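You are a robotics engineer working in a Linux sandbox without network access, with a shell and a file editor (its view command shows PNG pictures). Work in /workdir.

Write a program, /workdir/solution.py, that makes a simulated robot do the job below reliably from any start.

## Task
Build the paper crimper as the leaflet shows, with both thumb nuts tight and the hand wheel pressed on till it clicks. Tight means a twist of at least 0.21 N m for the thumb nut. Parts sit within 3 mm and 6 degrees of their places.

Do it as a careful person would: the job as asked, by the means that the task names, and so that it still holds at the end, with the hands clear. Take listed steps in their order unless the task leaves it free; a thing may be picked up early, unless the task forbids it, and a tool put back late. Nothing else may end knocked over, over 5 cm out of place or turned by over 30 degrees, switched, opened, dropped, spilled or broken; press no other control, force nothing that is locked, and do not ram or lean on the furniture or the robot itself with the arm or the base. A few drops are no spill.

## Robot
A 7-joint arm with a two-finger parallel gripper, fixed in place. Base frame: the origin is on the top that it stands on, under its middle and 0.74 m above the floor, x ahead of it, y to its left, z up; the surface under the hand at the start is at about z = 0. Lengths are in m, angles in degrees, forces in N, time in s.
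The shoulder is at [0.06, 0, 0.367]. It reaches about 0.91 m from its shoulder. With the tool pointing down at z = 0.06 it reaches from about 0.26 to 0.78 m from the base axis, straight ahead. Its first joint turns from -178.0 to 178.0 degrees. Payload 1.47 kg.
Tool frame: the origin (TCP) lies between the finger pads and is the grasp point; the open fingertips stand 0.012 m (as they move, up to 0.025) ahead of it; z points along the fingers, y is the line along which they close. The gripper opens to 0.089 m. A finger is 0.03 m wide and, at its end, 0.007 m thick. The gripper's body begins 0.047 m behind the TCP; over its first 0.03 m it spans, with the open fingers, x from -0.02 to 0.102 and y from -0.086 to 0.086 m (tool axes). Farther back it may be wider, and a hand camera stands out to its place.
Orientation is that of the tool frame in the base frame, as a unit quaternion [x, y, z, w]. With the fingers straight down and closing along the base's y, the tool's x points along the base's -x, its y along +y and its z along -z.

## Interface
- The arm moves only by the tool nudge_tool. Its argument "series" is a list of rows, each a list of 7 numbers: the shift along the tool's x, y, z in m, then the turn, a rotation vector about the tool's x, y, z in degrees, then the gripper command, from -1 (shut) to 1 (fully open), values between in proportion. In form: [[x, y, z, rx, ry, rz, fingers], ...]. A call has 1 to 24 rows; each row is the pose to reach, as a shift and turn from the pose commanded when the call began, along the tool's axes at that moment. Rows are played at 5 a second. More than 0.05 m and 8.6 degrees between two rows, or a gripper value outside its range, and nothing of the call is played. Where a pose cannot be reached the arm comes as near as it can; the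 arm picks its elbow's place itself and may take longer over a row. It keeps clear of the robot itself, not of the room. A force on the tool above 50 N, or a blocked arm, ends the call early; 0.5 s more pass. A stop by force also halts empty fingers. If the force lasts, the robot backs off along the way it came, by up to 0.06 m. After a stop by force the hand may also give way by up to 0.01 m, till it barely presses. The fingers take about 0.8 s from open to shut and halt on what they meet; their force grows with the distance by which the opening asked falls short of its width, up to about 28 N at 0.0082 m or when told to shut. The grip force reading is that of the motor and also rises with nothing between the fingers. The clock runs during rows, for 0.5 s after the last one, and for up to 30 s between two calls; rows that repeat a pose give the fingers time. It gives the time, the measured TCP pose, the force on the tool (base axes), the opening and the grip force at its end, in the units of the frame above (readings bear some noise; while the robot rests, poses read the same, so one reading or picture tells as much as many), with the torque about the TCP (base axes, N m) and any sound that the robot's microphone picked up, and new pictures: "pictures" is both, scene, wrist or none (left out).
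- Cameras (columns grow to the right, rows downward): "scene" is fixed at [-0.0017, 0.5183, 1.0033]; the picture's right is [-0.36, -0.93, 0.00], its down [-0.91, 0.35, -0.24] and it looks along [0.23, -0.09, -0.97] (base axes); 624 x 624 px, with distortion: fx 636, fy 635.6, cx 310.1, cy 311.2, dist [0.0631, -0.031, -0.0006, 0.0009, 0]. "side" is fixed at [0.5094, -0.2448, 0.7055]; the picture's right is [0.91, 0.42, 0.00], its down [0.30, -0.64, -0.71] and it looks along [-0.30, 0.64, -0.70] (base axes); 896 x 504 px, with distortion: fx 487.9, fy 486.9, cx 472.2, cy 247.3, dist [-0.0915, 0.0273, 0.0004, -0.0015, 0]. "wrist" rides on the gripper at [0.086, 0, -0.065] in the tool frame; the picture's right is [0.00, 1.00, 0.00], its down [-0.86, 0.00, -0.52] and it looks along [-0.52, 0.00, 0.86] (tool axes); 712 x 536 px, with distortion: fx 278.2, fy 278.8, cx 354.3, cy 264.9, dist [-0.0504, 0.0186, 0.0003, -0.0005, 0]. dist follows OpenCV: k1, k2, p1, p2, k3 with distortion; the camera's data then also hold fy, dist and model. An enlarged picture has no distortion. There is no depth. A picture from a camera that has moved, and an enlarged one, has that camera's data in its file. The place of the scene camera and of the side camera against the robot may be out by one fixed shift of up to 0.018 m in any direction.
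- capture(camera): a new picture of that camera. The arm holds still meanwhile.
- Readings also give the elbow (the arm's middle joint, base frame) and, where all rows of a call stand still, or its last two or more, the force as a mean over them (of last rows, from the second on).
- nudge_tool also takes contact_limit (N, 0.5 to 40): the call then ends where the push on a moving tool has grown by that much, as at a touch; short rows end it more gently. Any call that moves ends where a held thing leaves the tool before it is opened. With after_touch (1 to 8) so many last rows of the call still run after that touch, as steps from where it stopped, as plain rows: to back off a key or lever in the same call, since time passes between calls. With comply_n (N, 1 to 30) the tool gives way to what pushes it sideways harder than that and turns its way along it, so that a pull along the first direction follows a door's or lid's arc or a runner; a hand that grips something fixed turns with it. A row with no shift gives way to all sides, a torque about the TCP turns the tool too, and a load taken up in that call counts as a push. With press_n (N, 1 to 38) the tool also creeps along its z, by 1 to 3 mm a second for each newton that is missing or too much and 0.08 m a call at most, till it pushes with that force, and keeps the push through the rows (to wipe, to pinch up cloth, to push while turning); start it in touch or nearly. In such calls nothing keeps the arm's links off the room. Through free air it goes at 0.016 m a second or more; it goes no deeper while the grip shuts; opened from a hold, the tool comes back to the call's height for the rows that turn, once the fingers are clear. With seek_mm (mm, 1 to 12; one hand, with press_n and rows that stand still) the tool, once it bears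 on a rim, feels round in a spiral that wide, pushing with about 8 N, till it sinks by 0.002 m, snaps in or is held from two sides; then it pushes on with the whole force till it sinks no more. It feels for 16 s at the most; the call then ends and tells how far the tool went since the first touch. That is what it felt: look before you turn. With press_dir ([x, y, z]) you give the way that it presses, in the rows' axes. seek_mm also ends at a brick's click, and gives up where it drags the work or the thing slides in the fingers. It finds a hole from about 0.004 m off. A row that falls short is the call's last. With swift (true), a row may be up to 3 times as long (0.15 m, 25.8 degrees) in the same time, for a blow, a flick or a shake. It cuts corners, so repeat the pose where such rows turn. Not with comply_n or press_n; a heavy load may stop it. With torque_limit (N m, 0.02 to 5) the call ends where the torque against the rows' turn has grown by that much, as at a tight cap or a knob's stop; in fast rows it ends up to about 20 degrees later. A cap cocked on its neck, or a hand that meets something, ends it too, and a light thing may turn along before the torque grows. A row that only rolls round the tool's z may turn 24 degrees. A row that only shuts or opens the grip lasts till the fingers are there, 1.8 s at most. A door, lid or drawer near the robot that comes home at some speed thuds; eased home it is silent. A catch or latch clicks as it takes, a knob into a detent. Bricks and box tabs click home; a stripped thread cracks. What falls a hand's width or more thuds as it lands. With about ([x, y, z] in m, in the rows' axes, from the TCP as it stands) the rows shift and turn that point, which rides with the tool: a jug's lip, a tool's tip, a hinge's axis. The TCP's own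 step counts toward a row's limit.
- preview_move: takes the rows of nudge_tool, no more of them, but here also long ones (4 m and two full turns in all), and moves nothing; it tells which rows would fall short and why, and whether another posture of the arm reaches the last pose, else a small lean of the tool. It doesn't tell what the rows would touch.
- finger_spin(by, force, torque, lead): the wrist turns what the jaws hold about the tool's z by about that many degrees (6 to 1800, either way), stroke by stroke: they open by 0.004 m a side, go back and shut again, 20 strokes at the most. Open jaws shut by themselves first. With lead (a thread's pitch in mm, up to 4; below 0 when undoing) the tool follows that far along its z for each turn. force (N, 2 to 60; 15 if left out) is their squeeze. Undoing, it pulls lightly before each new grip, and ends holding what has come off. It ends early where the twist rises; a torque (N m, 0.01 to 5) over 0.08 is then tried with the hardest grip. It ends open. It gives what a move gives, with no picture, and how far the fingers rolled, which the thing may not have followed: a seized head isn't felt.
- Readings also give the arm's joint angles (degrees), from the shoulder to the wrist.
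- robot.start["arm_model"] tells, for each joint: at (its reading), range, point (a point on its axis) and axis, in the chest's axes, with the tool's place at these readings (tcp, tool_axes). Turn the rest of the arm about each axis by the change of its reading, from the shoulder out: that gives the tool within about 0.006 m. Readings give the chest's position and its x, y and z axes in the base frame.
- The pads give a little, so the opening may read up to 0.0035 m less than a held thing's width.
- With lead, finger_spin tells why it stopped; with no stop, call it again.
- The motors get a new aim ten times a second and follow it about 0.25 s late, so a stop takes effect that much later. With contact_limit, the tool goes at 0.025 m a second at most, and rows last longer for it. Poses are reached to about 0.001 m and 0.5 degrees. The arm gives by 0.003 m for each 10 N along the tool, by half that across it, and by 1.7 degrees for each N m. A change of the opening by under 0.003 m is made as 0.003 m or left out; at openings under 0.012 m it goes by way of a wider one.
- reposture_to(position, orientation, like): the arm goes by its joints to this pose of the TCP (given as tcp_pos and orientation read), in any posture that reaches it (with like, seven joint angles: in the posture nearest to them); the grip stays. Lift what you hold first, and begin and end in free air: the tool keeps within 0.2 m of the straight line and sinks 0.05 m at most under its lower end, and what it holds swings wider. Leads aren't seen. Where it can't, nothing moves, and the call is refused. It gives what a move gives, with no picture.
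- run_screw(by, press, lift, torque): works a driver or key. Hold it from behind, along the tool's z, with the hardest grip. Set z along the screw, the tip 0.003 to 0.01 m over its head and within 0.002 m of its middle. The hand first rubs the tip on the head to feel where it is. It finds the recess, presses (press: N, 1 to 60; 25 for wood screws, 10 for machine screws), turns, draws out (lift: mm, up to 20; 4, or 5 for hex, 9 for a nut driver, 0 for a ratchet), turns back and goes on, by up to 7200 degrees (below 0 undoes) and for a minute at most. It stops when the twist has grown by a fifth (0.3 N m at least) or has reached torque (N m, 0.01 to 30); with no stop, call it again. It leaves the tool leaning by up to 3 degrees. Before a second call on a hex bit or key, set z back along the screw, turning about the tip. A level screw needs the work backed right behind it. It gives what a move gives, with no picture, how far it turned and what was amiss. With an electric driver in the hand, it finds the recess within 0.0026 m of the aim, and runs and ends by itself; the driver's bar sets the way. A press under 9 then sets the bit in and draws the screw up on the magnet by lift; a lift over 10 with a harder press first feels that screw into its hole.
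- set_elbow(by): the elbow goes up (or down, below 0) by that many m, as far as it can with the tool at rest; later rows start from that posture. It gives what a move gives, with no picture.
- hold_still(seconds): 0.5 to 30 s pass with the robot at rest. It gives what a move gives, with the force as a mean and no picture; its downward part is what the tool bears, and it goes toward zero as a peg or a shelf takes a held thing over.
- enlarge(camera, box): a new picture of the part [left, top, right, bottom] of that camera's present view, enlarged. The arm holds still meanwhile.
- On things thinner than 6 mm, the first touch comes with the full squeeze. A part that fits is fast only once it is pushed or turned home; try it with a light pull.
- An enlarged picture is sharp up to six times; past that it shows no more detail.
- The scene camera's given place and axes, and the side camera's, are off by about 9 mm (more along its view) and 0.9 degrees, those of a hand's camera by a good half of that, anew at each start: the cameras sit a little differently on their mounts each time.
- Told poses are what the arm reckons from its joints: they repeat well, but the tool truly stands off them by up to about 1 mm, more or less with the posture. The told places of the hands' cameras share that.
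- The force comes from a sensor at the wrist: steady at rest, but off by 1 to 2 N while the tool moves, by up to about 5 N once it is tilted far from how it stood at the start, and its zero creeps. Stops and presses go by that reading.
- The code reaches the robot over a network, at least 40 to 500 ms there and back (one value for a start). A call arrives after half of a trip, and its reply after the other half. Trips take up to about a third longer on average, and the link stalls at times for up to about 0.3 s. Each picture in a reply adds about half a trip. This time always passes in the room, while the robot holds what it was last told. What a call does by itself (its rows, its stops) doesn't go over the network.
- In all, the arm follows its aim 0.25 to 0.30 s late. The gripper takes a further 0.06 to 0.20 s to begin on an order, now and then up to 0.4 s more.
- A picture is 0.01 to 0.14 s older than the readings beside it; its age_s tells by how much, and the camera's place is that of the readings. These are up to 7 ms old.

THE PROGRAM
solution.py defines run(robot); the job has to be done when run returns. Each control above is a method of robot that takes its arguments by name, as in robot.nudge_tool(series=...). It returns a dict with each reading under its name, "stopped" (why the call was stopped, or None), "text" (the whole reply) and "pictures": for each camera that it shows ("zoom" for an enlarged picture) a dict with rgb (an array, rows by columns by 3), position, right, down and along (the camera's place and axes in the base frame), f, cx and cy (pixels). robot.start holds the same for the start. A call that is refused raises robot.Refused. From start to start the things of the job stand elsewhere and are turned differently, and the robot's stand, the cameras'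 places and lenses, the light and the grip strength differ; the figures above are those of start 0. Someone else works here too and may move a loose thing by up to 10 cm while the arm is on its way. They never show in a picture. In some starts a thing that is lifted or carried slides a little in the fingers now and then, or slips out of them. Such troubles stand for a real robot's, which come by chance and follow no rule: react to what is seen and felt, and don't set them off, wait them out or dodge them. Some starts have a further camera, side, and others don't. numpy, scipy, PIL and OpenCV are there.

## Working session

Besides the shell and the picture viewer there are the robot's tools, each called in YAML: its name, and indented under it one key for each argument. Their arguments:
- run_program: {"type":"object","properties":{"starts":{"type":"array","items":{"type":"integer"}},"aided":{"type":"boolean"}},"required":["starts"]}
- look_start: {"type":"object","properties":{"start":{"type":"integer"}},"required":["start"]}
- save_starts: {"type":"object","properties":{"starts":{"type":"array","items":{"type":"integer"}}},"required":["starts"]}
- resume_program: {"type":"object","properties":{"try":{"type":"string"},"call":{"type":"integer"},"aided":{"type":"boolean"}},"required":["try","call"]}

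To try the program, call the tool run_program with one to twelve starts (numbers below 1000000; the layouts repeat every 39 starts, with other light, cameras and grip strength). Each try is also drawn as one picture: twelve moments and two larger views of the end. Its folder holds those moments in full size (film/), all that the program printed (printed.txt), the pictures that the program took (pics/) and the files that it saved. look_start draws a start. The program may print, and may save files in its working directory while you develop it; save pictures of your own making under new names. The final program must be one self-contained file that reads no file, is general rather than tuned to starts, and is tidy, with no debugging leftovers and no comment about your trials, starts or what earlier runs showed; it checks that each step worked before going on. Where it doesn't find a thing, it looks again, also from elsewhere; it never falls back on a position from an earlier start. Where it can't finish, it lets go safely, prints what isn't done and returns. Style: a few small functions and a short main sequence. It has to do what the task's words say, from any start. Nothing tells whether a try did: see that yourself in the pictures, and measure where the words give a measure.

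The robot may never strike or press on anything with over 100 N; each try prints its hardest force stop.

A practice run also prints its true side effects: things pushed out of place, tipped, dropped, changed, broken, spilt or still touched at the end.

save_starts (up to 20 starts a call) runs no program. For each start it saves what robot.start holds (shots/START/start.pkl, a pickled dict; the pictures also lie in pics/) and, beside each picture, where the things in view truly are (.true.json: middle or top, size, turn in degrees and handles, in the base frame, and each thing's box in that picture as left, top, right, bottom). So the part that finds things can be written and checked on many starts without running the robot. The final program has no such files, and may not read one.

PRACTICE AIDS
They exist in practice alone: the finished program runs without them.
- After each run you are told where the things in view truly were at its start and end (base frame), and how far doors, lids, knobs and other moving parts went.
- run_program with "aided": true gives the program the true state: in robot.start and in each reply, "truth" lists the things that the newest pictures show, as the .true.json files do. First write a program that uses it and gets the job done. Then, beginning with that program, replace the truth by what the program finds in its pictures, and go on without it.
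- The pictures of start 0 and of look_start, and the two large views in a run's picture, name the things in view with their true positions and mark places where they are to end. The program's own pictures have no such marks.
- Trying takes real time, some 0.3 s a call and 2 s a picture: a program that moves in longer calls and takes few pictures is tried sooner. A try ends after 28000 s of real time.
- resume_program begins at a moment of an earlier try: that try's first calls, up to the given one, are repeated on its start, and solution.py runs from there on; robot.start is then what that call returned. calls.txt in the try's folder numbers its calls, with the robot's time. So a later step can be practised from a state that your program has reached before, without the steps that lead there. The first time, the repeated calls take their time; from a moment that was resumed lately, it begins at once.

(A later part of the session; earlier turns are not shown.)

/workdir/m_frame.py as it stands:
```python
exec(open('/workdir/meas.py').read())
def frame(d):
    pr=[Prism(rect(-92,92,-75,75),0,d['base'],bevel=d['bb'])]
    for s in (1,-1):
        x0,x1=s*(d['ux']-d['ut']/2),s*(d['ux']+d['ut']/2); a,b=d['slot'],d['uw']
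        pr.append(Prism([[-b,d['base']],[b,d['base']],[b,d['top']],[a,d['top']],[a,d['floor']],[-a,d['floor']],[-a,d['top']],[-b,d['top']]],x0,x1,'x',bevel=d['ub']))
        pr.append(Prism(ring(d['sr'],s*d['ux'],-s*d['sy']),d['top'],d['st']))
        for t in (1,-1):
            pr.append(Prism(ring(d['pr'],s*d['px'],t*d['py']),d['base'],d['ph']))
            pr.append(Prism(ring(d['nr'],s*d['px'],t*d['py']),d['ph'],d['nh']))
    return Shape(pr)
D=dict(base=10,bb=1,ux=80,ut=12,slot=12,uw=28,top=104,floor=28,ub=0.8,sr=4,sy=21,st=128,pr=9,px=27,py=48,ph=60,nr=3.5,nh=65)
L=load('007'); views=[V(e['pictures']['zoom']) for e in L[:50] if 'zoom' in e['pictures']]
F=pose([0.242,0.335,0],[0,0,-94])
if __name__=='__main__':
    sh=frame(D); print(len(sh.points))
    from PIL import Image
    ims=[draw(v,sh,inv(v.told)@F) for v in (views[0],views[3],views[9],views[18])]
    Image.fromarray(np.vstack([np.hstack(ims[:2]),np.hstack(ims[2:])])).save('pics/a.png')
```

```bash
cd /workdir; cat runs/009*/printed.txt
```

```text
arr 2.1 [ 0.2  0.2 -0.5] [ 0.01  0.23 -0.45] [-0.1, -0.2, -0.1] [0.04, -0.02, 0.01] None
hold 3.3 [-0.3  0.2  0.3] [-0.11  0.   -0.33] [-0.2, 0.0, 0.1] [-0.01, -0.03, 0.0] None
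hold 4.5 [-0.3  0.2  0.3] [-0.11  0.   -0.33] [-0.2, 0.1, 0.2] [-0.01, -0.03, 0.0] None
hold 5.7 [-0.3  0.2  0.3] [-0.11  0.   -0.33] [-0.2, 0.1, 0.1] [-0.02, -0.04, 0.0] None
zero 6.6 [-0.4  0.2  0.3] [-0.11  0.   -0.33] [-0.3, 0.1, 0.2] [-0.03, -0.05, 0.0] None
zero 7.5 [-0.3  0.2  0.3] [-0.11  0.   -0.33] [-0.1, 0.0, 0.2] [0.0, -0.02, 0.0] None
[0.0003, 0, 0] 8.4 [-0.4  0.2  0.3] [-0.11  0.   -0.33] [-0.1, 0.0, 0.1] [0.0, -0.02, 0.0] None
[0.0003, 0, 0] 9.4 [-0.3  0.2  0.3] [-0.11  0.   -0.33] [-0.2, 0.0, 0.1] [-0.01, -0.03, 0.0] None
[-0.0003, 0, 0] 10.3 [-0.3  0.2  0.3] [-0.11  0.   -0.33] [-0.2, -0.1, 0.1] [0.0, -0.03, 0.0] None
[-0.0003, 0, 0] 11.2 [-0.3  0.2  0.3] [-0.11  0.   -0.33] [-0.1, 0.0, 0.0] [0.0, -0.03, -0.01] None
[0, 0.0003, 0] 12.2 [-0.3  0.2  0.3] [-0.11  0.   -0.33] [-0.3, 0.0, 0.2] [-0.01, -0.04, 0.0] None
[0, 0.0003, 0] 13.1 [0.1 1.1 0.2] [-0.11  0.12 -0.33] [-0.1, -0.1, 0.1] [0.01, -0.02, 0.0] None
[0, -0.0003, 0] 14.0 [0.1 1.1 0.3] [-0.11  0.   -0.33] [-0.2, 0.0, 0.1] [-0.01, -0.03, 0.0] None
[0, -0.0003, 0] 14.9 [-0.4  0.1  0.4] [-0.11  0.   -0.33] [-0.1, 0.0, 0.0] [0.0, -0.02, 0.0] None
[0, 0, 0, 0, 0, 0.3] 15.8 [-0.4  0.1  0.3] [-0.11  0.    0.24] [0.0, -0.1, 0.0] [0.0, -0.01, 0.0] None
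[0, 0, 0, 0, 0, -0.3] 16.8 [-0.4  0.1  0.3] [-0.11  0.    0.24] [-0.2, 0.0, -0.1] [0.0, -0.03, 0.0] None
[0, 0, 0, 0.3, 0, 0] 17.7 [-0.4  0.1  0.1] [0.35 0.22 0.13] [-0.1, -0.1, 0.0] [0.01, -0.03, 0.0] None
[0, 0, 0, -0.3, 0, 0] 18.7 [-0.4  0.2  0.3] [-0.11  0.    0.13] [-0.1, -0.1, 0.1] [0.02, -0.02, 0.0] None
go 19.6 [ 0.5 -0.2  0. ] [-0.11  0.   -0.33] [-0.1, 0.0, 0.1] [0.0, -0.02, 0.0] None
go 20.6 [-0.6  0.3  0.1] [0.35 0.22 0.13] [-0.1, -0.1, 0.1] [0.0, -0.02, 0.0] None
go 21.5 [ 0.4 -0.2  0.1] [-0.11  0.    0.13] [-0.1, 0.0, 0.1] [-0.01, -0.02, 0.0] None
down 22.4 [ 0.2 -0.1 -4.1] [-0.11  0.    0.13] [0.0, -0.1, 0.2] [0.0, 0.0, 0.0] None
down 23.4 [ 0.4  0.  -8.8] [-0.11  0.12  0.13] [-0.1, -0.1, 0.2] [0.0, -0.02, 0.0] None
down 24.4 [  0.5  -0.1 -11.7] [-0.11  0.    0.13] [-0.2, 0.1, 0.2] [-0.01, -0.03, 0.0] None
down 25.3 [  0.6   0.2 -16.4] [-0.11  0.12  0.13] [0.0, 0.1, 0.3] [-0.02, -0.01, 0.0] None
down 26.2 [  0.7   0.  -20.6] [0.   0.11 0.13] [-0.1, 0.0, 0.2] [-0.01, -0.03, 0.0] None
down guarded 27.8 [  0.9  -0.5 -40.1] [-0.11  0.12  0.24] [0.0, 0.1, 0.1] [-0.01, -0.01, 0.0] None
up 28.7 [ 0.5  0.1 -0.4] [-0.11  0.    0.13] [0.4, -0.1, -0.1] [0.02, 0.04, 0.0] None
hold 29.9 [ 0.7  0.3 -0.5] [-0.11  0.    0.13] [0.0, 0.0, 0.1] [0.0, -0.02, 0.0] None
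low 33.2 [-0.4 -0.3  0.6] [ 0.35  0.1  -0.33] [-0.3, 0.0, 0.0] [-0.02, -0.04, 0.01] None
touch 2 0.025 35.8 [ -0.2   0.4 -14.5] [-0.23  0.01  0.13] [-0.1, 0.0, 0.9] [0.0, 0.0, 0.0] stopped in row 1: the force on the tool changed by as much as was asked; the commanded pose now lies on the row's line, as far along as the tool got
['clock: 35.8', 'tcp_pos: [0.0498, 0.4204, 0.0255]']
hold 37.0 [ -0.1   0.2 -14.5] [-0.34  0.01  0.13] [-0.1, 0.1, 0.5] [0.01, -0.01, 0.0] None
zero 37.9 [ -0.1   0.2 -14.5] [-0.34  0.01  0.13] [-0.1, 0.1, 0.6] [0.0, -0.02, -0.01] None
up5 38.8 [ -0.3   0.  -10.3] [-0.34  0.01  0.13] [-0.1, -0.2, 0.0] [0.01, -0.03, 0.0] None
touch 2 0.002 41.9 [  0.2   0.7 -14.5] [0.23 0.11 0.13] [0.0, -0.2, 0.4] [0.02, -0.03, 0.0] stopped in row 7: the force on the tool changed by as much as was asked; the commanded pose now lies on the row's line, as far along as the tool got
['clock: 41.9', 'tcp_pos: [0.0502, 0.4207, 0.0255]']
hold 43.1 [  0.2   0.7 -14.6] [0.23 0.11 0.13] [0.0, 0.0, 0.4] [0.02, -0.02, 0.0] None
zero 44.0 [  0.2   0.7 -14.6] [0.23 0.11 0.13] [0.1, 0.0, 0.4] [0.02, -0.02, 0.0] None
up5 44.9 [  0.    0.2 -10.5] [0.23 0.11 0.13] [-0.2, 0.0, 0.1] [0.0, -0.02, 0.0] None
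touch 5 0.002 48.1 [  0.    0.8 -14.5] [-0.23  0.01 -0.45] [-0.2, -0.1, 0.6] [0.02, -0.01, 0.0] stopped in row 8: the force on the tool changed by as much as was asked; the commanded pose now lies on the row's line, as far along as the tool got
['clock: 48.1', 'tcp_pos: [0.05, 0.4208, 0.0255]']
hold 49.3 [  0.    0.8 -14.5] [-0.23  0.01 -0.45] [-0.3, 0.0, 0.6] [0.03, -0.02, 0.0] None
zero 50.2 [  0.    0.8 -14.5] [-0.23  0.01 -0.45] [-0.2, 0.0, 0.4] [0.02, -0.01, 0.0] None
up5 51.2 [-0.1  0.7 -9.5] [-0.23  0.01 -0.45] [-0.3, -0.1, 0.1] [0.0, -0.05, -0.01] None
touch 5 0.001 55.5 [  0.5  -0.2 -14.7] [-0.23  0.01  0.13] [-0.2, -0.3, 0.3] [0.0, -0.02, 0.0] stopped in row 14: the force on the tool changed by as much as was asked; the commanded pose now lies on the row's line, as far along as the tool got
['clock: 55.5', 'tcp_pos: [0.0505, 0.4198, 0.0253]']
hold 56.7 [  0.5  -0.2 -14.7] [-0.23  0.01  0.13] [-0.3, 0.0, 0.2] [0.01, -0.02, 0.0] None
zero 57.6 [  0.5  -0.2 -14.7] [-0.23  0.01  0.13] [-0.2, 0.1, 0.2] [0.0, -0.02, -0.01] None
up5 58.6 [ 0.7 -0.3 -9.1] [-0.34  0.01  0.13] [-0.1, -0.1, 0.0] [0.01, -0.02, 0.0] None
touch 1 0.001 62.5 [ -0.5  -0.1 -14.6] [0.35 0.1  0.13] [-0.1, -0.2, 0.6] [-0.01, -0.03, 0.0] stopped in row 11: the force on the tool changed by as much as was asked; the commanded pose now lies on the row's line, as far along as the tool got
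['clock: 62.5', 'tcp_pos: [0.0495, 0.4199, 0.0254]']
hold 63.7 [ -0.5  -0.1 -14.6] [0.35 0.1  0.13] [-0.2, -0.2, 0.4] [0.0, -0.04, -0.01] None
zero 64.6 [ -0.5  -0.1 -14.6] [0.35 0.1  0.13] [-0.1, -0.2, 0.4] [0.0, -0.04, 0.0] None
up5 65.5 [ -0.3  -0.6 -10.3] [0.35 0.1  0.13] [-0.3, 0.0, 0.1] [-0.01, -0.05, 0.0] None
```

```bash
cd /workdir; ls; cat src/10_geom.py; cat meas.py; cat lib.py; cat devlog.py dl.py
```

```text
devlog.py
dl.py
frame0.pkl
frame1.pkl
lib.py
m2.py
m3.py
m4.py
m5.py
m_frame.py
meas.py
mont.py
ortho.py
pics
runs
shots
solution.py
src
start0
tab.py
tab.txt
import cv2
import numpy as np
from scipy.spatial.transform import Rotation

MM = 0.001
X, Y, Z = np.eye(3)


# ---------------------------------------------------------------- poses

def pose(at=(0, 0, 0), turn=(0, 0, 0)):
    """4 x 4 pose from a place and a rotation vector in degrees."""
    T = np.eye(4)
    T[:3, :3] = Rotation.from_rotvec(np.asarray(turn, float), degrees=True).as_matrix()
    T[:3, 3] = at
    return T


def inv(T):
    return np.linalg.inv(T)


def apply(T, points):
    return np.asarray(points, float) @ T[:3, :3].T + T[:3, 3]


def turn_of(T):
    return Rotation.from_matrix(T[:3, :3]).as_rotvec(degrees=True)


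def yaw_of(T):
    return np.degrees(np.arctan2(T[1, 0], T[0, 0]))


def unit(v):
    return v / np.maximum(np.linalg.norm(v, axis=-1, keepdims=True), 1e-12)


def dot(a, b):
    return np.sum(a * b, axis=-1)


def wrap(angle, period=360):
    return (angle + period / 2) % period - period / 2


# ---------------------------------------------------------------- solids

def rect(u0, u1, v0, v1):
    return np.array([[u0, v0], [u1, v0], [u1, v1], [u0, v1]], float)


def ring(radius, u=0, v=0, sides=24, start=0):
    a = np.radians(start + np.arange(sides) * 360 / sides)
    return np.c_[u + radius * np.cos(a), v + radius * np.sin(a)]


class Prism:
    """An outline (mm, anticlockwise) with holes, drawn out along z or along x."""

    def __init__(self, outline, low, high, along='z', holes=(), bevel=0.0):
        self.loops = [np.asarray(outline, float) * MM] + [h[::-1] * MM for h in holes]
        self.low, self.high = sorted((low * MM, high * MM))
        self.axes = np.array([X, Y, Z] if along == 'z' else [Y, Z, X])
        self.bevel = bevel * MM
        self.a = np.concatenate(self.loops)
        self.b = np.concatenate([np.roll(loop, -1, 0) for loop in self.loops])

    def covers(self, uv):
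        u, v = uv[..., :1], uv[..., 1:2]
        a, d = self.a, self.b - self.a
        spans = (a[:, 1] > v) != (self.b[:, 1] > v)
        crossing = a[:, 0] + (v - a[:, 1]) * d[:, 0] / np.where(d[:, 1] == 0, 1, d[:, 1])
        return np.sum(spans & (u < crossing), -1) % 2 == 1

    def holds(self, points):
        q = points @ self.axes.T
        return (q[:, 2] > self.low) & (q[:, 2] < self.high) & self.covers(q)

    def blocks(self, eye, points):
        """Which of the sight lines from the eye to the points pass through the prism."""
        e, d = self.axes @ eye, (points - eye) @ self.axes.T
        dz = np.where(np.abs(d[:, 2]) < 1e-9, 1e-9, d[:, 2])
        t = np.sort(np.c_[self.low - e[2], self.high - e[2]] / dz[:, None], 1).clip(0, 1)
        side, w = self.b - self.a, self.a - e[:2]
        det = d[:, :1] * side[:, 1] - d[:, 1:2] * side[:, 0]
        det = np.where(np.abs(det) < 1e-15, 1e-15, det)
        along = (w[:, 0] * side[:, 1] - w[:, 1] * side[:, 0]) / det
        across = (w[:, 0] * d[:, 1:2] - w[:, 1] * d[:, :1]) / det
        wall = ((across >= 0) & (across <= 1) & (along > t[:, :1]) & (along < t[:, 1:])).any(1)
        return (t[:, 1] > t[:, 0]) & (wall | self.covers(e[:2] + t[:, :1] * d[:, :2]))

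    def edges(self, step):
        """Rows of: point, direction, the two faces' normals, bevel, whether it is a mere facet."""
        rows = []

        def line(p, q, n1, n2, facet, bevel):
            count = max(1, round(np.linalg.norm(q - p) / step))
            for s in (np.arange(count) + 0.5) / count:
                rows.append(np.r_[(np.array([p + s * (q - p), unit(q - p), n1, n2]) @ self.axes).ravel(),
                                  bevel, facet])

        for loop in self.loops:
            ahead = np.roll(loop, -1, 0)
            normals = unit(np.c_[(ahead - loop)[:, 1], (loop - ahead)[:, 0], np.zeros(len(loop))])
            for p, q, n, before in zip(loop, ahead, normals, np.roll(normals, 1, 0)):
                line(np.r_[p, self.low], np.r_[q, self.low], n, -Z, 0, self.bevel)
                line(np.r_[p, self.high], np.r_[q, self.high], n, Z, 0, self.bevel)
                facet, convex = n @ before > 0.85, np.cross(before, n)[2] > 0
                if convex or not facet:
                    line(np.r_[p, self.low], np.r_[p, self.high], before, n if convex else -n,
                         facet, self.bevel * (convex and not facet))
        return np.array(rows)


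class Shape:
    """A union of prisms, with points along its edges."""

    def __init__(self, prisms, step=2.5):
        self.prisms = prisms
        rows = []
        for prism in prisms:
            e = prism.edges(step * MM)
            p, n1, n2 = e[:, :3], e[:, 6:9] * 0.05 * MM, e[:, 9:12] * 0.05 * MM
            others = [o for o in prisms if o is not prism]
            one, two, both = (np.any([o.holds(p + d) for o in others] + [np.zeros(len(p), bool)], 0)
                              for d in (n1 - n2, n2 - n1, n1 + n2))
            e[both, 12] = 0
            rows.append(e[np.where(both, one != two, ~one & ~two)])
        e = np.concatenate(rows)
        self.points, self.dirs, self.n1, self.n2 = np.split(e[:, :12], 4, 1)
        self.bevel, self.facet = e[:, 12], e[:, 13] > 0

    def blocks(self, eye, points):
        hidden = np.zeros(len(points), bool)
        for prism in self.prisms:
            hidden[~hidden] = prism.blocks(eye, points[~hidden])
        return hidden

    def outline(self, eye):
        """The edge points that an eye sees, their directions, and which lie on the silhouette."""
        sight = unit(eye - self.points)
        front1, front2 = dot(self.n1, sight) > 0, dot(self.n2, sight) > 0
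        rim = front1 != front2
        keep = np.flatnonzero(rim | (front1 & ~self.facet))
        keep = keep[~self.blocks(eye, self.points[keep] + 0.4 * MM * sight[keep])]
        middle = (self.n1 + self.n2)[keep]
        out = unit(np.cross(self.dirs[keep], sight[keep]))
        out = np.where(rim[keep, None], out * np.sign(dot(out, middle))[:, None], unit(middle))
        inset = middle / (1 + dot(self.n1, self.n2)[keep, None])
        return self.points[keep] + self.bevel[keep, None] * (out - inset), self.dirs[keep], rim[keep]
exec(open('/workdir/src/10_geom.py').read())
from dl import *
from scipy.optimize import least_squares
class V:
    def __init__(s,p):
        p=pic(p); s.rgb=p['rgb']; s.f=p['f']; s.c=np.array([p['cx'],p['cy']])
        T=np.eye(4); T[:3,:3]=Rotation.from_matrix(np.c_[p['right'],p['down'],p['along']]).as_matrix(); T[:3,3]=p['position']; s.told=T
        s.img=np.sqrt(s.rgb.astype(np.float32)+4)*16
    def proj(s,q): return q[:,:2]/q[:,2:]*s.f+s.c
def search(v,uv,n,L,sig=1.0):
    t=np.c_[-n[:,1],n[:,0]]; k=np.arange(-L-4,L+5)
    prof=0
    for j in (-3,-2,-1,0,1,2,3):
        m=(uv[:,None]+k[None,:,None]*n[:,None]+j*t[:,None]).astype(np.float32)
        prof=prof+cv2.remap(v.img,m[...,0],m[...,1],cv2.INTER_LINEAR,borderMode=cv2.BORDER_REPLICATE)/7
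    from scipy.ndimage import gaussian_filter1d
    g=np.linalg.norm(gaussian_filter1d(prof,sig,axis=1,order=1),axis=2)
    c=g[:,4:-4]; a=g[:,3:-5]; b=g[:,5:-3]
    pk=(c>a)&(c>=b)&(c>1.5)
    off=k[4:-4]+0.5*(a-b)/np.minimum(a-2*c+b,-1e-6)
    sc=np.where(pk,np.minimum(c,8)*np.exp(-0.5*(off/(L*0.6))**2),0)
    i=sc.argmax(1); r=np.arange(len(uv))
    return off[r,i],sc[r,i]>0,c[r,i]
def matches(v,shape,C,L,occ=None):
    """C: object in camera"""
    eye=inv(C)[:3,3]; P,D,rim=shape.outline(eye)
    q=apply(C,P); uv=v.proj(q); t=unit(v.proj(apply(C,P+D*1e-4))-uv); n=np.c_[-t[:,1],t[:,0]]
    ok=(q[:,2]>0.02)&(uv>4).all(1)&(uv<np.array(v.rgb.shape[1::-1])-4).all(1)
    P,uv,n=P[ok],uv[ok],n[ok]
    if not len(P): return P,uv,n,uv,np.zeros(0,bool)
    off,good,st=search(v,uv,n,L)
    return P,uv+off[:,None]*n,n,uv,good
def draw(v,shape,C,scale=1,L=3):
    im=cv2.resize(v.rgb,None,fx=scale,fy=scale,interpolation=cv2.INTER_CUBIC).copy()
    P,m,n,uv,good=matches(v,shape,C,L)
    for a,b,g in zip(uv,m,good):
        cv2.circle(im,tuple(((a+.5)*scale*16-8).astype(int)),16,(255,0,0) if not g or np.linalg.norm(a-b)>1.2 else (255,255,0),-1,cv2.LINE_AA,4)
    return im
def p6(x): return pose(x[:3]*MM,x[3:6])
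from scipy.spatial import cKDTree
def bundle(build,D,free,views,F,fix,Ls,groups=None,gsig=(0.5,0.1),fixfree=True,posesig=(50,50,50,5,5,5),verbose=True,G=None):
    D=dict(D); groups=groups if groups is not None else [0]*len(views); ng=max(groups)+1
    G=G or [np.eye(4) for _ in range(ng)]
    for L in Ls:
        sh=build(D); tree=cKDTree(sh.points); dP=[]
        for k in free:
            for eps in (2e-3,-2e-3,5e-4):
                s2=build({**D,k:D[k]+eps})
                if len(s2.points)==len(sh.points) and np.abs(s2.points-sh.points).max()<1e-4: dP.append((s2.points-sh.points)/eps); break
            else:
                j=cKDTree(s2.points).query(sh.points)[1]; d=(s2.points[j]-sh.points)/eps; d[np.abs(d).max(1)>0.003]=0; dP.append(d)
        dP=np.array(dP).reshape(len(free),len(sh.points),3); nf=len(free)
        Js=[];rs=[]
        for v,g in zip(views,groups):
            def C(x): return inv(v.told@fix@p6(x[:6]))@F@p6(x[6:12])@G[g]@p6(x[12:18])
            P,m,n,uv,good=matches(v,sh,C(np.zeros(18)),L)
            P,m,n,uv=P[good],m[good],n[good],uv[good]
            if not len(P): continue
            J=np.zeros((len(P),12+6*ng+nf)); idx=tree.query(P)[1]
            for i in range(18):
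                x=np.zeros(18); x[i]=1e-3
                J[:,i if i<12 else i+6*g]=dot(v.proj(apply(C(x),P))-uv,n)/1e-3
            for i in range(nf): J[:,12+6*ng+i]=dot(v.proj(apply(C(np.zeros(18)),P+dP[i][idx]*1e-3))-uv,n)/1e-3
            Js.append(J); rs.append(dot(m-uv,n))
        J=np.vstack(Js); r=np.concatenate(rs); x=np.zeros(J.shape[1])
        sig=np.r_[[20,20,20,2,2,2] if fixfree else [1e-4]*6,posesig,np.tile([gsig[0]]*3+[gsig[1]]*3,ng),[3]*nf]
        x0=np.zeros(len(x))
        for g in range(ng): x0[12+6*g:18+6*g]=-np.r_[G[g][:3,3]/MM,turn_of(G[g])]
        for it in range(8):
            e=r-J@x; w=1/(1+(e/(L/4))**2)**2/(L/4)**2/20
            x=np.linalg.solve(J.T@(J*w[:,None])+np.diag(sig**-2.),J.T@(w*r)+x0/sig**2)
        fix=fix@p6(x[:6]); F=F@p6(x[6:12]); G=[G[g]@p6(x[12+6*g:18+6*g]) for g in range(ng)]
        for i,k in enumerate(free): D[k]+=x[12+6*ng+i]
        if verbose: print(L,len(r),'med',np.median(np.abs(e)).round(3),'in',(np.abs(e)<1).mean().round(2),'fix',fix[:3,3]/MM,turn_of(fix),'F',F[:3,3]/MM,turn_of(F))
    print({k:round(float(v),2) for k,v in D.items()})
    return D,F,fix,G
def show(views,sh,F,fix,G=None,groups=None,out='pics/a.png',cols=2):
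    from PIL import Image
    ims=[draw(v,sh,inv(v.told@fix)@F@(G[groups[i]] if G else np.eye(4))) for i,v in enumerate(views)]
    while len(ims)%cols: ims.append(ims[0]*0)
    Image.fromarray(np.vstack([np.hstack(ims[i:i+cols]) for i in range(0,len(ims),cols)])).save(out)
import numpy as np, cv2, pickle, json
from scipy.spatial.transform import Rotation as Rot
from PIL import Image

def down(yaw=0.0, tilt=0.0):
    """fingers down; yaw about base z; tilt about tool y"""
    return Rot.from_euler('z',yaw,degrees=True).as_matrix() @ np.diag([-1.,1,-1]) @ Rot.from_euler('y',tilt,degrees=True).as_matrix()

class Arm:
    def __init__(s, robot):
        s.r=robot; s.last=robot.start; s.g=1.0
    @property
    def p(s): return np.array(s.last['tcp_pos'],float)
    @property
    def R(s): return Rot.from_quat(s.last['orientation']).as_matrix()
    def go(s,p=None,R=None,g=None,step=0.04,astep=8.0,hold=0,**kw):
        p=s.p if p is None else np.array(p,float); R=s.R if R is None else R
        if g is not None: s.g=g
        while True:
            d=s.R.T@(p-s.p); w=Rot.from_matrix(s.R.T@R).as_rotvec(degrees=True)
            n=int(max(1,np.ceil(np.linalg.norm(d)/step),np.ceil(np.linalg.norm(w)/astep)))
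            m=min(n,24-hold)
            rows=[[*(d*(i+1)/n),*(w*(i+1)/n),s.g] for i in range(m)]
            if m==n: rows+= [rows[-1]]*hold
            s.last=s.r.nudge_tool(series=[[float(x) for x in r] for r in rows],**kw)
            if m==n or s.last['stopped']: break
        if s.last['stopped']: print('STOP',s.last['stopped'])
        return s.last
    def brief(s,tag=''):
        l=s.last
        print(tag,'t',l['clock'],'p',l['tcp_pos'],'q',l['orientation'],'F',l['contact_force'],'T',l['ft_torque'],'op',l['opening'],l['grip_force'],'j',l.get('joint angles'))

def save(pic,name):
    Image.fromarray(pic['rgb']).save(name+'.png')
    pickle.dump({k:v for k,v in pic.items() if k!='rgb'},open(name+'.pkl','wb'))

def project(pic,P):
    P=np.atleast_2d(np.asarray(P,float))-pic['position']
    z=P@pic['along']; x=P@pic['right']/z; y=P@pic['down']/z
    if pic.get('dist') is not None:
        k1,k2,p1,p2,k3=pic['dist']; r2=x*x+y*y; k=1+k1*r2+k2*r2*r2+k3*r2**3
        x,y=x*k+2*p1*x*y+p2*(r2+2*x*x), y*k+p1*(r2+2*y*y)+2*p2*x*y
    return np.c_[pic['f']*x+pic['cx'],pic.get('fy',pic['f'])*y+pic['cy']]

def wristcam(a):
    w=dict(a.r.start['pictures']['wrist']); R=a.R
    w['position']=a.p+R@[0.086,0,-0.065]; w['right']=R@[0,1,0]; w['down']=R@[-.856,0,-.517]; w['along']=R@[-.517,0,.856]
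    return w

def zoom(a,P,size):
    w=wristcam(a); c=project(w,P)[0]; h=size/2*w['f']/((np.array(P)-w['position'])@w['along'])
    box=[int(max(0,c[0]-h*4/3)),int(max(0,c[1]-h)),int(min(711,c[0]+h*4/3)),int(min(535,c[1]+h))]
    r=a.r.enlarge(camera='wrist',box=box); print('zoom',box,r['text'][:12])
    return r['pictures']['zoom']

class Logged:
    """dev only: records every call"""
    def __init__(s,robot):
        s._r=robot; s.start=robot.start; s.Refused=robot.Refused; s.log=[]; s.n=0
    def __getattr__(s,name):
        f=getattr(s._r,name)
        def call(**kw):
            r=f(**kw); s.n+=1
            e={k:v for k,v in r.items() if k!='pictures'}
            e['call']=name; e['n']=s.n; e['args']=kw
            e['pictures']={c:{k:(v if k!='rgb' else cv2.imencode('.png',v)[1]) for k,v in p.items()} for c,p in (r.get('pictures') or {}).items()}
            with open('log.pkl','ab') as fh: pickle.dump(e,fh)
            return r
        return call
import pickle,cv2,numpy as np,glob
np.set_printoptions(precision=4,suppress=True,linewidth=200)
def load(run):
    f=glob.glob(f'/workdir/runs/{run}*/**/log.pkl',recursive=True)[0]; L=[]
    with open(f,'rb') as fh:
        while True:
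            try: L.append(pickle.load(fh))
            except EOFError: break
    return L
def pic(p):
    p=dict(p); p['rgb']=cv2.imdecode(p['rgb'],1); return p
```

```bash
cd /workdir; cat m3.py; cat m4.py; cat m5.py; cat tab.txt | head -60
```

```text
from m_frame import *
def frame(d):
    pr=[Prism(rect(-d['bx'],d['bx'],-d['by'],d['by']),0,d['base'],bevel=d['bb'])]
    for s in (1,-1):
        x0,x1=s*(d['ux']-d['ut']/2),s*(d['ux']+d['ut']/2); a,b=d['slot'],d['uw']
        pr.append(Prism([[-b,d['base']],[b,d['base']],[b,d['top']],[a,d['top']],[a,d['floor']],[-a,d['floor']],[-a,d['top']],[-b,d['top']]],x0,x1,'x',bevel=d['ub']))
        pr.append(Prism(ring(d['sr'],s*d['ux'],-s*d['sy']),d['top'],d['st']))
        pr.append(Prism(ring(d['sr2'],s*d['ux'],-s*d['sy']),d['st'],d['st2']))
        for t in (1,-1):
            pr.append(Prism(ring(d['pr'],s*d['px'],t*d['py']),d['base'],d['ph']))
            pr.append(Prism(ring(d['nr'],s*d['px'],t*d['py']),d['ph'],d['nh']))
            pr.append(Prism(ring(d['nr2'],s*d['px'],t*d['py']),d['nh'],d['nh2']))
    return Shape(pr)
if __name__=='__main__':
  D,F,fix,G=pickle.load(open('frame0.pkl','rb'))
  groups=[i//3 for i in range(len(views))]
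  for bb,ub in [(2,0.8),(2,0.5),(2,1.1),(1.5,0.8)]:
    D2={**D,'bx':92,'by':75,'bb':bb,'ub':ub,'sr2':3,'st':127,'st2':128.5,'nr2':2.8,'nh2':67.5,'ux':80.0}
    print(bb,ub)
    D2,F2,fix2,G2=bundle(frame,D2,[k for k in D2 if k not in('bb','ub','ux')],views,F,fix,[5,4,4,3,3],groups=groups,G=G,verbose=True)
    if (bb,ub)==(2,0.8):
        pickle.dump((D2,F2,fix2,G2),open('frame1.pkl','wb'))
        ii=[5,8,4,17]
        show([views[i] for i in ii],frame(D2),F2,fix2,G2,[groups[i] for i in ii])
exec(open('/workdir/meas.py').read())
import sys
L=load('007'); Zs=[e for e in L if 'zoom' in e['pictures']]
_,F,fix,_=pickle.load(open('frame1.pkl','rb'))
def VV(idx): return [V(Zs[i]['pictures']['zoom']) for i in idx]
def block(d):
    h=d['h']
    def prof(w):
        o=[[-w,0]]
        if 'rb' in d:
            a0=np.arcsin(np.clip(d['cb']/d['rb'],-1,1)); a=np.linspace(np.pi-a0,a0,9); o+=np.c_[d['rb']*np.cos(a),d['rb']*np.sin(a)-d['cb']].tolist()
        o+=[[w,0],[w,h]]
        if 'rt' in d:
            a0=np.arcsin(np.clip(d['ct']/d['rt'],-1,1)); a=np.linspace(a0,np.pi-a0,9); o+=np.c_[d['rt']*np.cos(a),h+d['ct']-d['rt']*np.sin(a)].tolist()
        return o+[[-w,h]]
    return Shape([Prism(prof(d['L']),s*d['g'],s*d['w'],'x',bevel=0.5) for s in (1,-1)]+[Prism(prof(d['web']),-d['g'],d['g'],'x',bevel=0.5)],step=1)
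def nut(d):
    return Shape([Prism(ring(d['r'],sides=12),d['c'],d['h'],holes=[ring(d['hr'])]),Prism(ring(d['cr']),0,d['c'],holes=[ring(d['hr'])])],step=1)
def table(d):
    return Shape([Prism(rect(-d['L'],d['L'],-d['w'],d['w']),0,d['t'],holes=[ring(d['hr'],s*d['hx'],d['hy']) for s in (1,-1)],bevel=1)]+[Prism(rect(*sorted((s*d['L2'],s*d['f'])),-d['w2'],d['w2']),d['t'],d['h'],bevel=1) for s in (1,-1)],step=1.5)
def roller(d):
    return Shape([Prism(ring(d['r']),-d['b'],d['b'],'x'),Prism(ring(d['cr']),d['b'],d['c'],'x'),Prism(ring(d['cr']),-d['b'],-d['c'],'x'),Prism(ring(d['sr']),d['c'],d['e1'],'x'),Prism(ring(d['sr']),-d['c'],-d['e2'],'x')],step=1.5)
def bridge(d):
    return Shape([Prism(rect(-d['L'],d['L'],-d['w'],d['w']),0,d['t'],holes=[ring(d['hr'],s*d['hx'],-s*d['hy']) for s in (1,-1)]),Prism(rect(-d['a'],d['a'],-d['b'],d['b']),d['t'],d['h'],bevel=2)],step=1.5)
def wheel(d):
    return Shape([Prism(ring(d['r'],sides=16,start=d['a']),0,d['t'],'x',holes=[ring(d['hr'])]),Prism(ring(d['r2'],sides=16,start=d['a']),d['t'],d['t2'],'x')],step=1)
from PIL import Image
def go(name,build,D,idx,at,yaw,Ls=(20,14,10,8,6,4,4,3,3),skip=(),showi=(0,1),ps=(5,5,5,.01,.01,3)):
    views=VV(idx); groups=list(range(len(views))); P=pose(np.array(at)+[-.001,-.0003,.0013],[0,0,yaw]); print(name)
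    D,P,_,G=bundle(build,D,[],views,P,fix,Ls[:2],groups=groups,fixfree=False,verbose=False,posesig=ps,gsig=(.3,.05))
    D,P,_,G=bundle(build,D,[k for k in D if k not in skip],views,P,fix,Ls[2:],groups=groups,fixfree=False,verbose=False,G=G,posesig=ps,gsig=(.3,.05))
    print(P[:3,3]/MM,turn_of(P),[np.round(g[:3,3]/MM,1).tolist() for g in G])
    return [draw(views[i],build(D),inv(views[i].told@fix)@P@G[i]) for i in showi]
if __name__=='__main__':
  B=dict(L=16,w=9.5,g=5.8,web=11.8)
  ims=[]
  ims+=go('saddle',block,dict(B,h=16,rt=5.5,ct=0.1),range(30,50,4),[.27,.51,.004],-90,showi=[1])
  ims+=go('spacer',block,dict(B,h=36.5,rt=5.5,ct=0.1,rb=5.5,cb=0.5),range(31,50,4),[.27,.57,.004],-90,showi=[2])
  ims+=go('keeper',block,dict(B,h=19,rb=5.5,cb=0.5),range(32,50,4),[.2,.51,.004],-90,showi=[1])
  ims+=go('nut',nut,dict(r=14,c=5,h=15,hr=4.2,cr=8),range(33,50,4),[.2,.57,.004],0,skip=('cr',),showi=[0])
  ims+=go('table',table,dict(L=50,w=24,t=6,hr=5,hx=26,hy=0,L2=50,f=43,w2=24,h=20),range(50,53),[.359,.568,.012],54,showi=[0],ps=(5,5,5,1,1,3))
  ims+=go('top',roller,dict(r=17.8,b=48,cr=8,c=68,sr=5,e1=92,e2=92),range(54,69,4),[.274,.095,.022],-90,showi=[1])
  ims+=go('drive',roller,dict(r=17.8,b=48,cr=8,c=68,sr=5,e1=114,e2=92),range(53,69,4),[.201,.095,.022],-90,showi=[2])
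  ims+=go('bridge',bridge,dict(L=91,w=30,t=8,hr=5,hx=80,hy=20.2,a=35,b=6,h=28),range(55,69,4),[.36,.117,.004],-90,showi=[0])
  ims+=go('wheel',wheel,dict(r=25,a=11.25,t=23,t2=26,r2=22,hr=5.2),range(56,69,4),[.358,-.001,.029],-90,showi=[0])
  Image.fromarray(np.vstack([np.hstack(ims[i:i+3]) for i in (0,3,6)])).save('pics/a.png')
exec(open('/workdir/meas.py').read())
import json
_,F,fix,_=pickle.load(open('frame1.pkl','rb'))
def ray(n,u,v):
    p=json.load(open(f'runs/008_start0/pics/{n}_wrist.json'))
    T=np.eye(4); T[:3,:3]=np.c_[p['right'],p['down'],p['along']]; T[:3,3]=p['position']; T=T@fix
    q=cv2.undistortPoints(np.array([[[u,v]]],float),np.array([[p['f'],0,p['cx']],[0,p['fy'],p['cy']],[0,0,1]]),np.array(p['dist']))[0,0]
    return T[:3,3],unit(T[:3,:3]@np.r_[q,1])
def tri(*obs):
    A=0;b=0
    for o in obs:
        c,d=ray(*o); M=np.eye(3)-np.outer(d,d); A=A+M; b=b+M@c
    return np.linalg.solve(A,b)
print('blue rim far x',tri(('013',1186-712,822-536),('018',130,1194-1072),('010',440,863-536)))
print('blue rim near x',tri(('013',992-712,822-536),('018',470,1194-1072),('010',315,863-536)))
print('platform corner top',tri(('010',186,662-536),('015',1725-1424,880-536)),tri(('010',238,899-536),('015',1986-1424,880-536),('013',886-712,879-536)))
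print('platform corner low',tri(('010',200,662-536),('015',1727-1424,862-536)))
print('white rim',tri(('002',585,15),('007',2080-1424,292)))
print('leaflet',tri(('002',461,233),('007',1912-1424,258),('005',1163-712,155)))
L=load('008'); 
for i,e in enumerate(L):
    if 'zoom' in e['pictures']:
        v=V(e['pictures']['zoom']); m=L[i-1]; op=m['opening']
        T=np.eye(4); T[:3,:3]=Rotation.from_quat(m['orientation']).as_matrix(); T[:3,3]=m['tcp_pos']
        # told camera -> nominal mount
        M=np.eye(4); M[:3,:3]=np.c_[[0,1,0],unit(np.array([-.856,0,-.517])),unit(np.array([-.517,0,.856]))]; M[:3,3]=[.0864,0,-.0656]
        v.told=M
        def fing(d):
            pr=[]
            for s in (1,-1):
                def box(x,y0,y1,z0,z1,b): return Prism(rect(-x,x,*sorted((s*y0,s*y1))),z0,z1,bevel=b)
                pr+=[box(d['pw'],d['o'],d['o']+d['pt'],d['tip']-d['pl'],d['tip']-d['pe'],0.5),box(d['w'],d['o']+d['pt'],d['o']+d['t1'],d['tip']-38,d['tip'],1),box(d['w2'],d['o']+d['t1'],d['o']+d['t2'],d['tip']-38,d['tip']-d['step'],1)]
            return Shape(pr,step=1)
        tip=dict(zip([89,71,53,35,18,0],[12,18.5,22,24,24.7,24.3]))[int(round(op*1000/1))] if 0 else np.interp(op,[0,.018,.035,.053,.071,.089],[24.3,24.7,24,22,18.5,12])
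        D=dict(o=op*500,pw=15,pt=2,pl=38,pe=1,tip=tip,w=16,t1=6.5,w2=16,t2=11,step=14)
        print(op)
        D,P,_,G=bundle(fing,D,['tip','o'],[v],np.eye(4),fix,[12,10,8],fixfree=False,verbose=False,posesig=(1,1,1e-3,.01,.01,.01),gsig=(1e-3,1e-3))
        D,P,_,G=bundle(fing,D,['tip','o','t1','t2','step','w','w2'],[v],P,fix,[6,5,4,3],fixfree=False,verbose=False,posesig=(1e-3,1,1e-3,.01,.01,.01),gsig=(1e-3,1e-3))
        print(P[:3,3]/MM)
        ims=globals().setdefault('ims',[]); ims.append(cv2.resize(np.clip(draw(v,fing(D),inv(M@fix)@P).astype(int)*2,0,255).astype(np.uint8),(600,454),interpolation=cv2.INTER_AREA))
from PIL import Image
Image.fromarray(np.vstack([np.hstack(ims[i:i+3]) for i in (0,3)])).save('pics/a.png')
== bearing tray
0 [([0.28, 0.6, 0.006], -90.0, 0)] {(0.27, 0.25, 0.012)}
1 [([0.28, 0.6, 0.006], -90.0, 0)] {(0.27, 0.25, 0.012)}
2 [([0.279, 0.597, 0.006], -90.0, 0)] {(0.27, 0.25, 0.012)}
3 [] set()
4 [([0.28, 0.6, 0.006], -90.0, 0)] {(0.27, 0.25, 0.012)}
5 [] set()
6 [] set()
7 [] set()
8 [] set()
9 [([0.278, 0.601, 0.006], -90.0, 0)] {(0.27, 0.25, 0.012)}
10 [([0.28, 0.6, 0.006], -90.0, 0)] {(0.27, 0.25, 0.012)}
11 [([0.28, 0.55, 0.006], -90.0, 0)] {(0.27, 0.25, 0.012)}
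12 [] set()
13 [] set()
14 [([0.28, 0.5, 0.006], -90.0, 0)] {(0.27, 0.25, 0.012)}
15 [] set()
16 [([0.28, 0.5, 0.006], -90.0, 0)] {(0.27, 0.25, 0.012)}
17 [] set()
18 [] set()
19 [] set()
20 [] set()
21 [([0.28, 0.55, 0.006], -90.0, 0)] {(0.27, 0.25, 0.012)}
22 [] set()
23 [([0.28, 0.6, 0.006], -90.0, 0)] {(0.27, 0.25, 0.012)}
24 [] set()
25 [] set()
26 [] set()
27 [([0.291, 0.598, 0.006], -93.0, 0)] {(0.27, 0.25, 0.012)}
28 [([0.28, 0.5, 0.006], -90.0, 0)] {(0.27, 0.25, 0.012)}
29 [([0.28, 0.6, 0.006], -90.0, 0)] {(0.27, 0.25, 0.012)}
30 [] set()
31 [([0.622, 0.226, 0.006], -135.0, 0)] {(0.27, 0.25, 0.012)}
32 [([0.29, 0.504, 0.006], -91.0, 0)] {(0.27, 0.25, 0.012)}
33 [([0.28, 0.5, 0.006], -90.0, 0)] {(0.27, 0.25, 0.012)}
34 [] set()
35 [([0.28, 0.55, 0.006], -90.0, 0)] {(0.27, 0.25, 0.012)}
36 [] set()
37 [] set()
38 [([0.28, 0.6, 0.006], -90.0, 0)] {(0.27, 0.25, 0.012)}
39 [([0.28, 0.6, 0.006], -90.0, 0)] {(0.27, 0.25, 0.012)}
== black keeper
0 [([0.2, 0.51, 0.013], -90.0, 0), ([0.2, 0.69, 0.013], -90.0, 0)] {(0.019, 0.032, 0.019)}
1 [([0.2, 0.51, 0.013], -90.0, 0), ([0.2, 0.69, 0.013], -90.0, 0)] {(0.019, 0.032, 0.019)}
2 [([0.199, 0.508, 0.013], -90.0, 0), ([0.2, 0.688, 0.013], -90.0, 0)] {(0.019, 0.032, 0.019)}
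3 [([0.2, 0.46, 0.013], -90.0, 0), ([0.2, 0.64, 0.013], -90.0, 0)] {(0.019, 0.032, 0.019)}
4 [([0.2, 0.51, 0.013], -90.0, 0), ([0.2, 0.69, 0.013], -90.0, 0)] {(0.019, 0.032, 0.019)}
5 [([0.2, 0.41, 0.013], -90.0, 0), ([0.2, 0.59, 0.013], -90.0, 0)] {(0.019, 0.032, 0.019)}
6 [([0.211, 0.415, 0.013], -90.0, 0), ([0.21, 0.595, 0.013], -90.0, 0)] {(0.019, 0.032, 0.019)}
7 [([0.197, 0.504, 0.013], -89.0, 0), ([0.193, 0.684, 0.013], -89.0, 0)] {(0.019, 0.032, 0.019)}
8 [([0.502, 0.219, 0.013], -135.0, 0), ([0.629, 0.346, 0.013], -135.0, 0)] {(0.019, 0.032, 0.019)}
9 [([0.198, 0.511, 0.013], -90.0, 0), ([0.198, 0.691, 0.013], -90.0, 0)] {(0.019, 0.032, 0.019)}
10 [([0.2, 0.51, 0.013], -90.0, 0), ([0.2, 0.69, 0.013], -90.0, 0)] {(0.019, 0.032, 0.019)}
11 [([0.2, 0.46, 0.013], -90.0, 0), ([0.2, 0.64, 0.013], -90.0, 0)] {(0.019, 0.032, 0.019)}
12 [([0.2, 0.51, 0.013], -90.0, 0), ([0.2, 0.69, 0.013], -90.0, 0)] {(0.019, 0.032, 0.019)}
13 [([0.197, 0.507, 0.013], -88.0, 0), ([0.191, 0.686, 0.013], -88.0, 0)] {(0.019, 0.032, 0.019)}
14 [([0.2, 0.41, 0.013], -90.0, 0), ([0.2, 0.59, 0.013], -90.0, 0)] {(0.019, 0.032, 0.019)}
15 [([0.2, 0.51, 0.013], -90.0, 0), ([0.2, 0.69, 0.013], -90.0, 0)] {(0.019, 0.032, 0.019)}
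16 [([0.2, 0.41, 0.013], -90.0, 0), ([0.2, 0.59, 0.013], -90.0, 0)] {(0.019, 0.032, 0.019)}
17 [([0.2, 0.46, 0.013], -90.0, 0), ([0.2, 0.64, 0.013], -90.0, 0)] {(0.019, 0.032, 0.019)}
```

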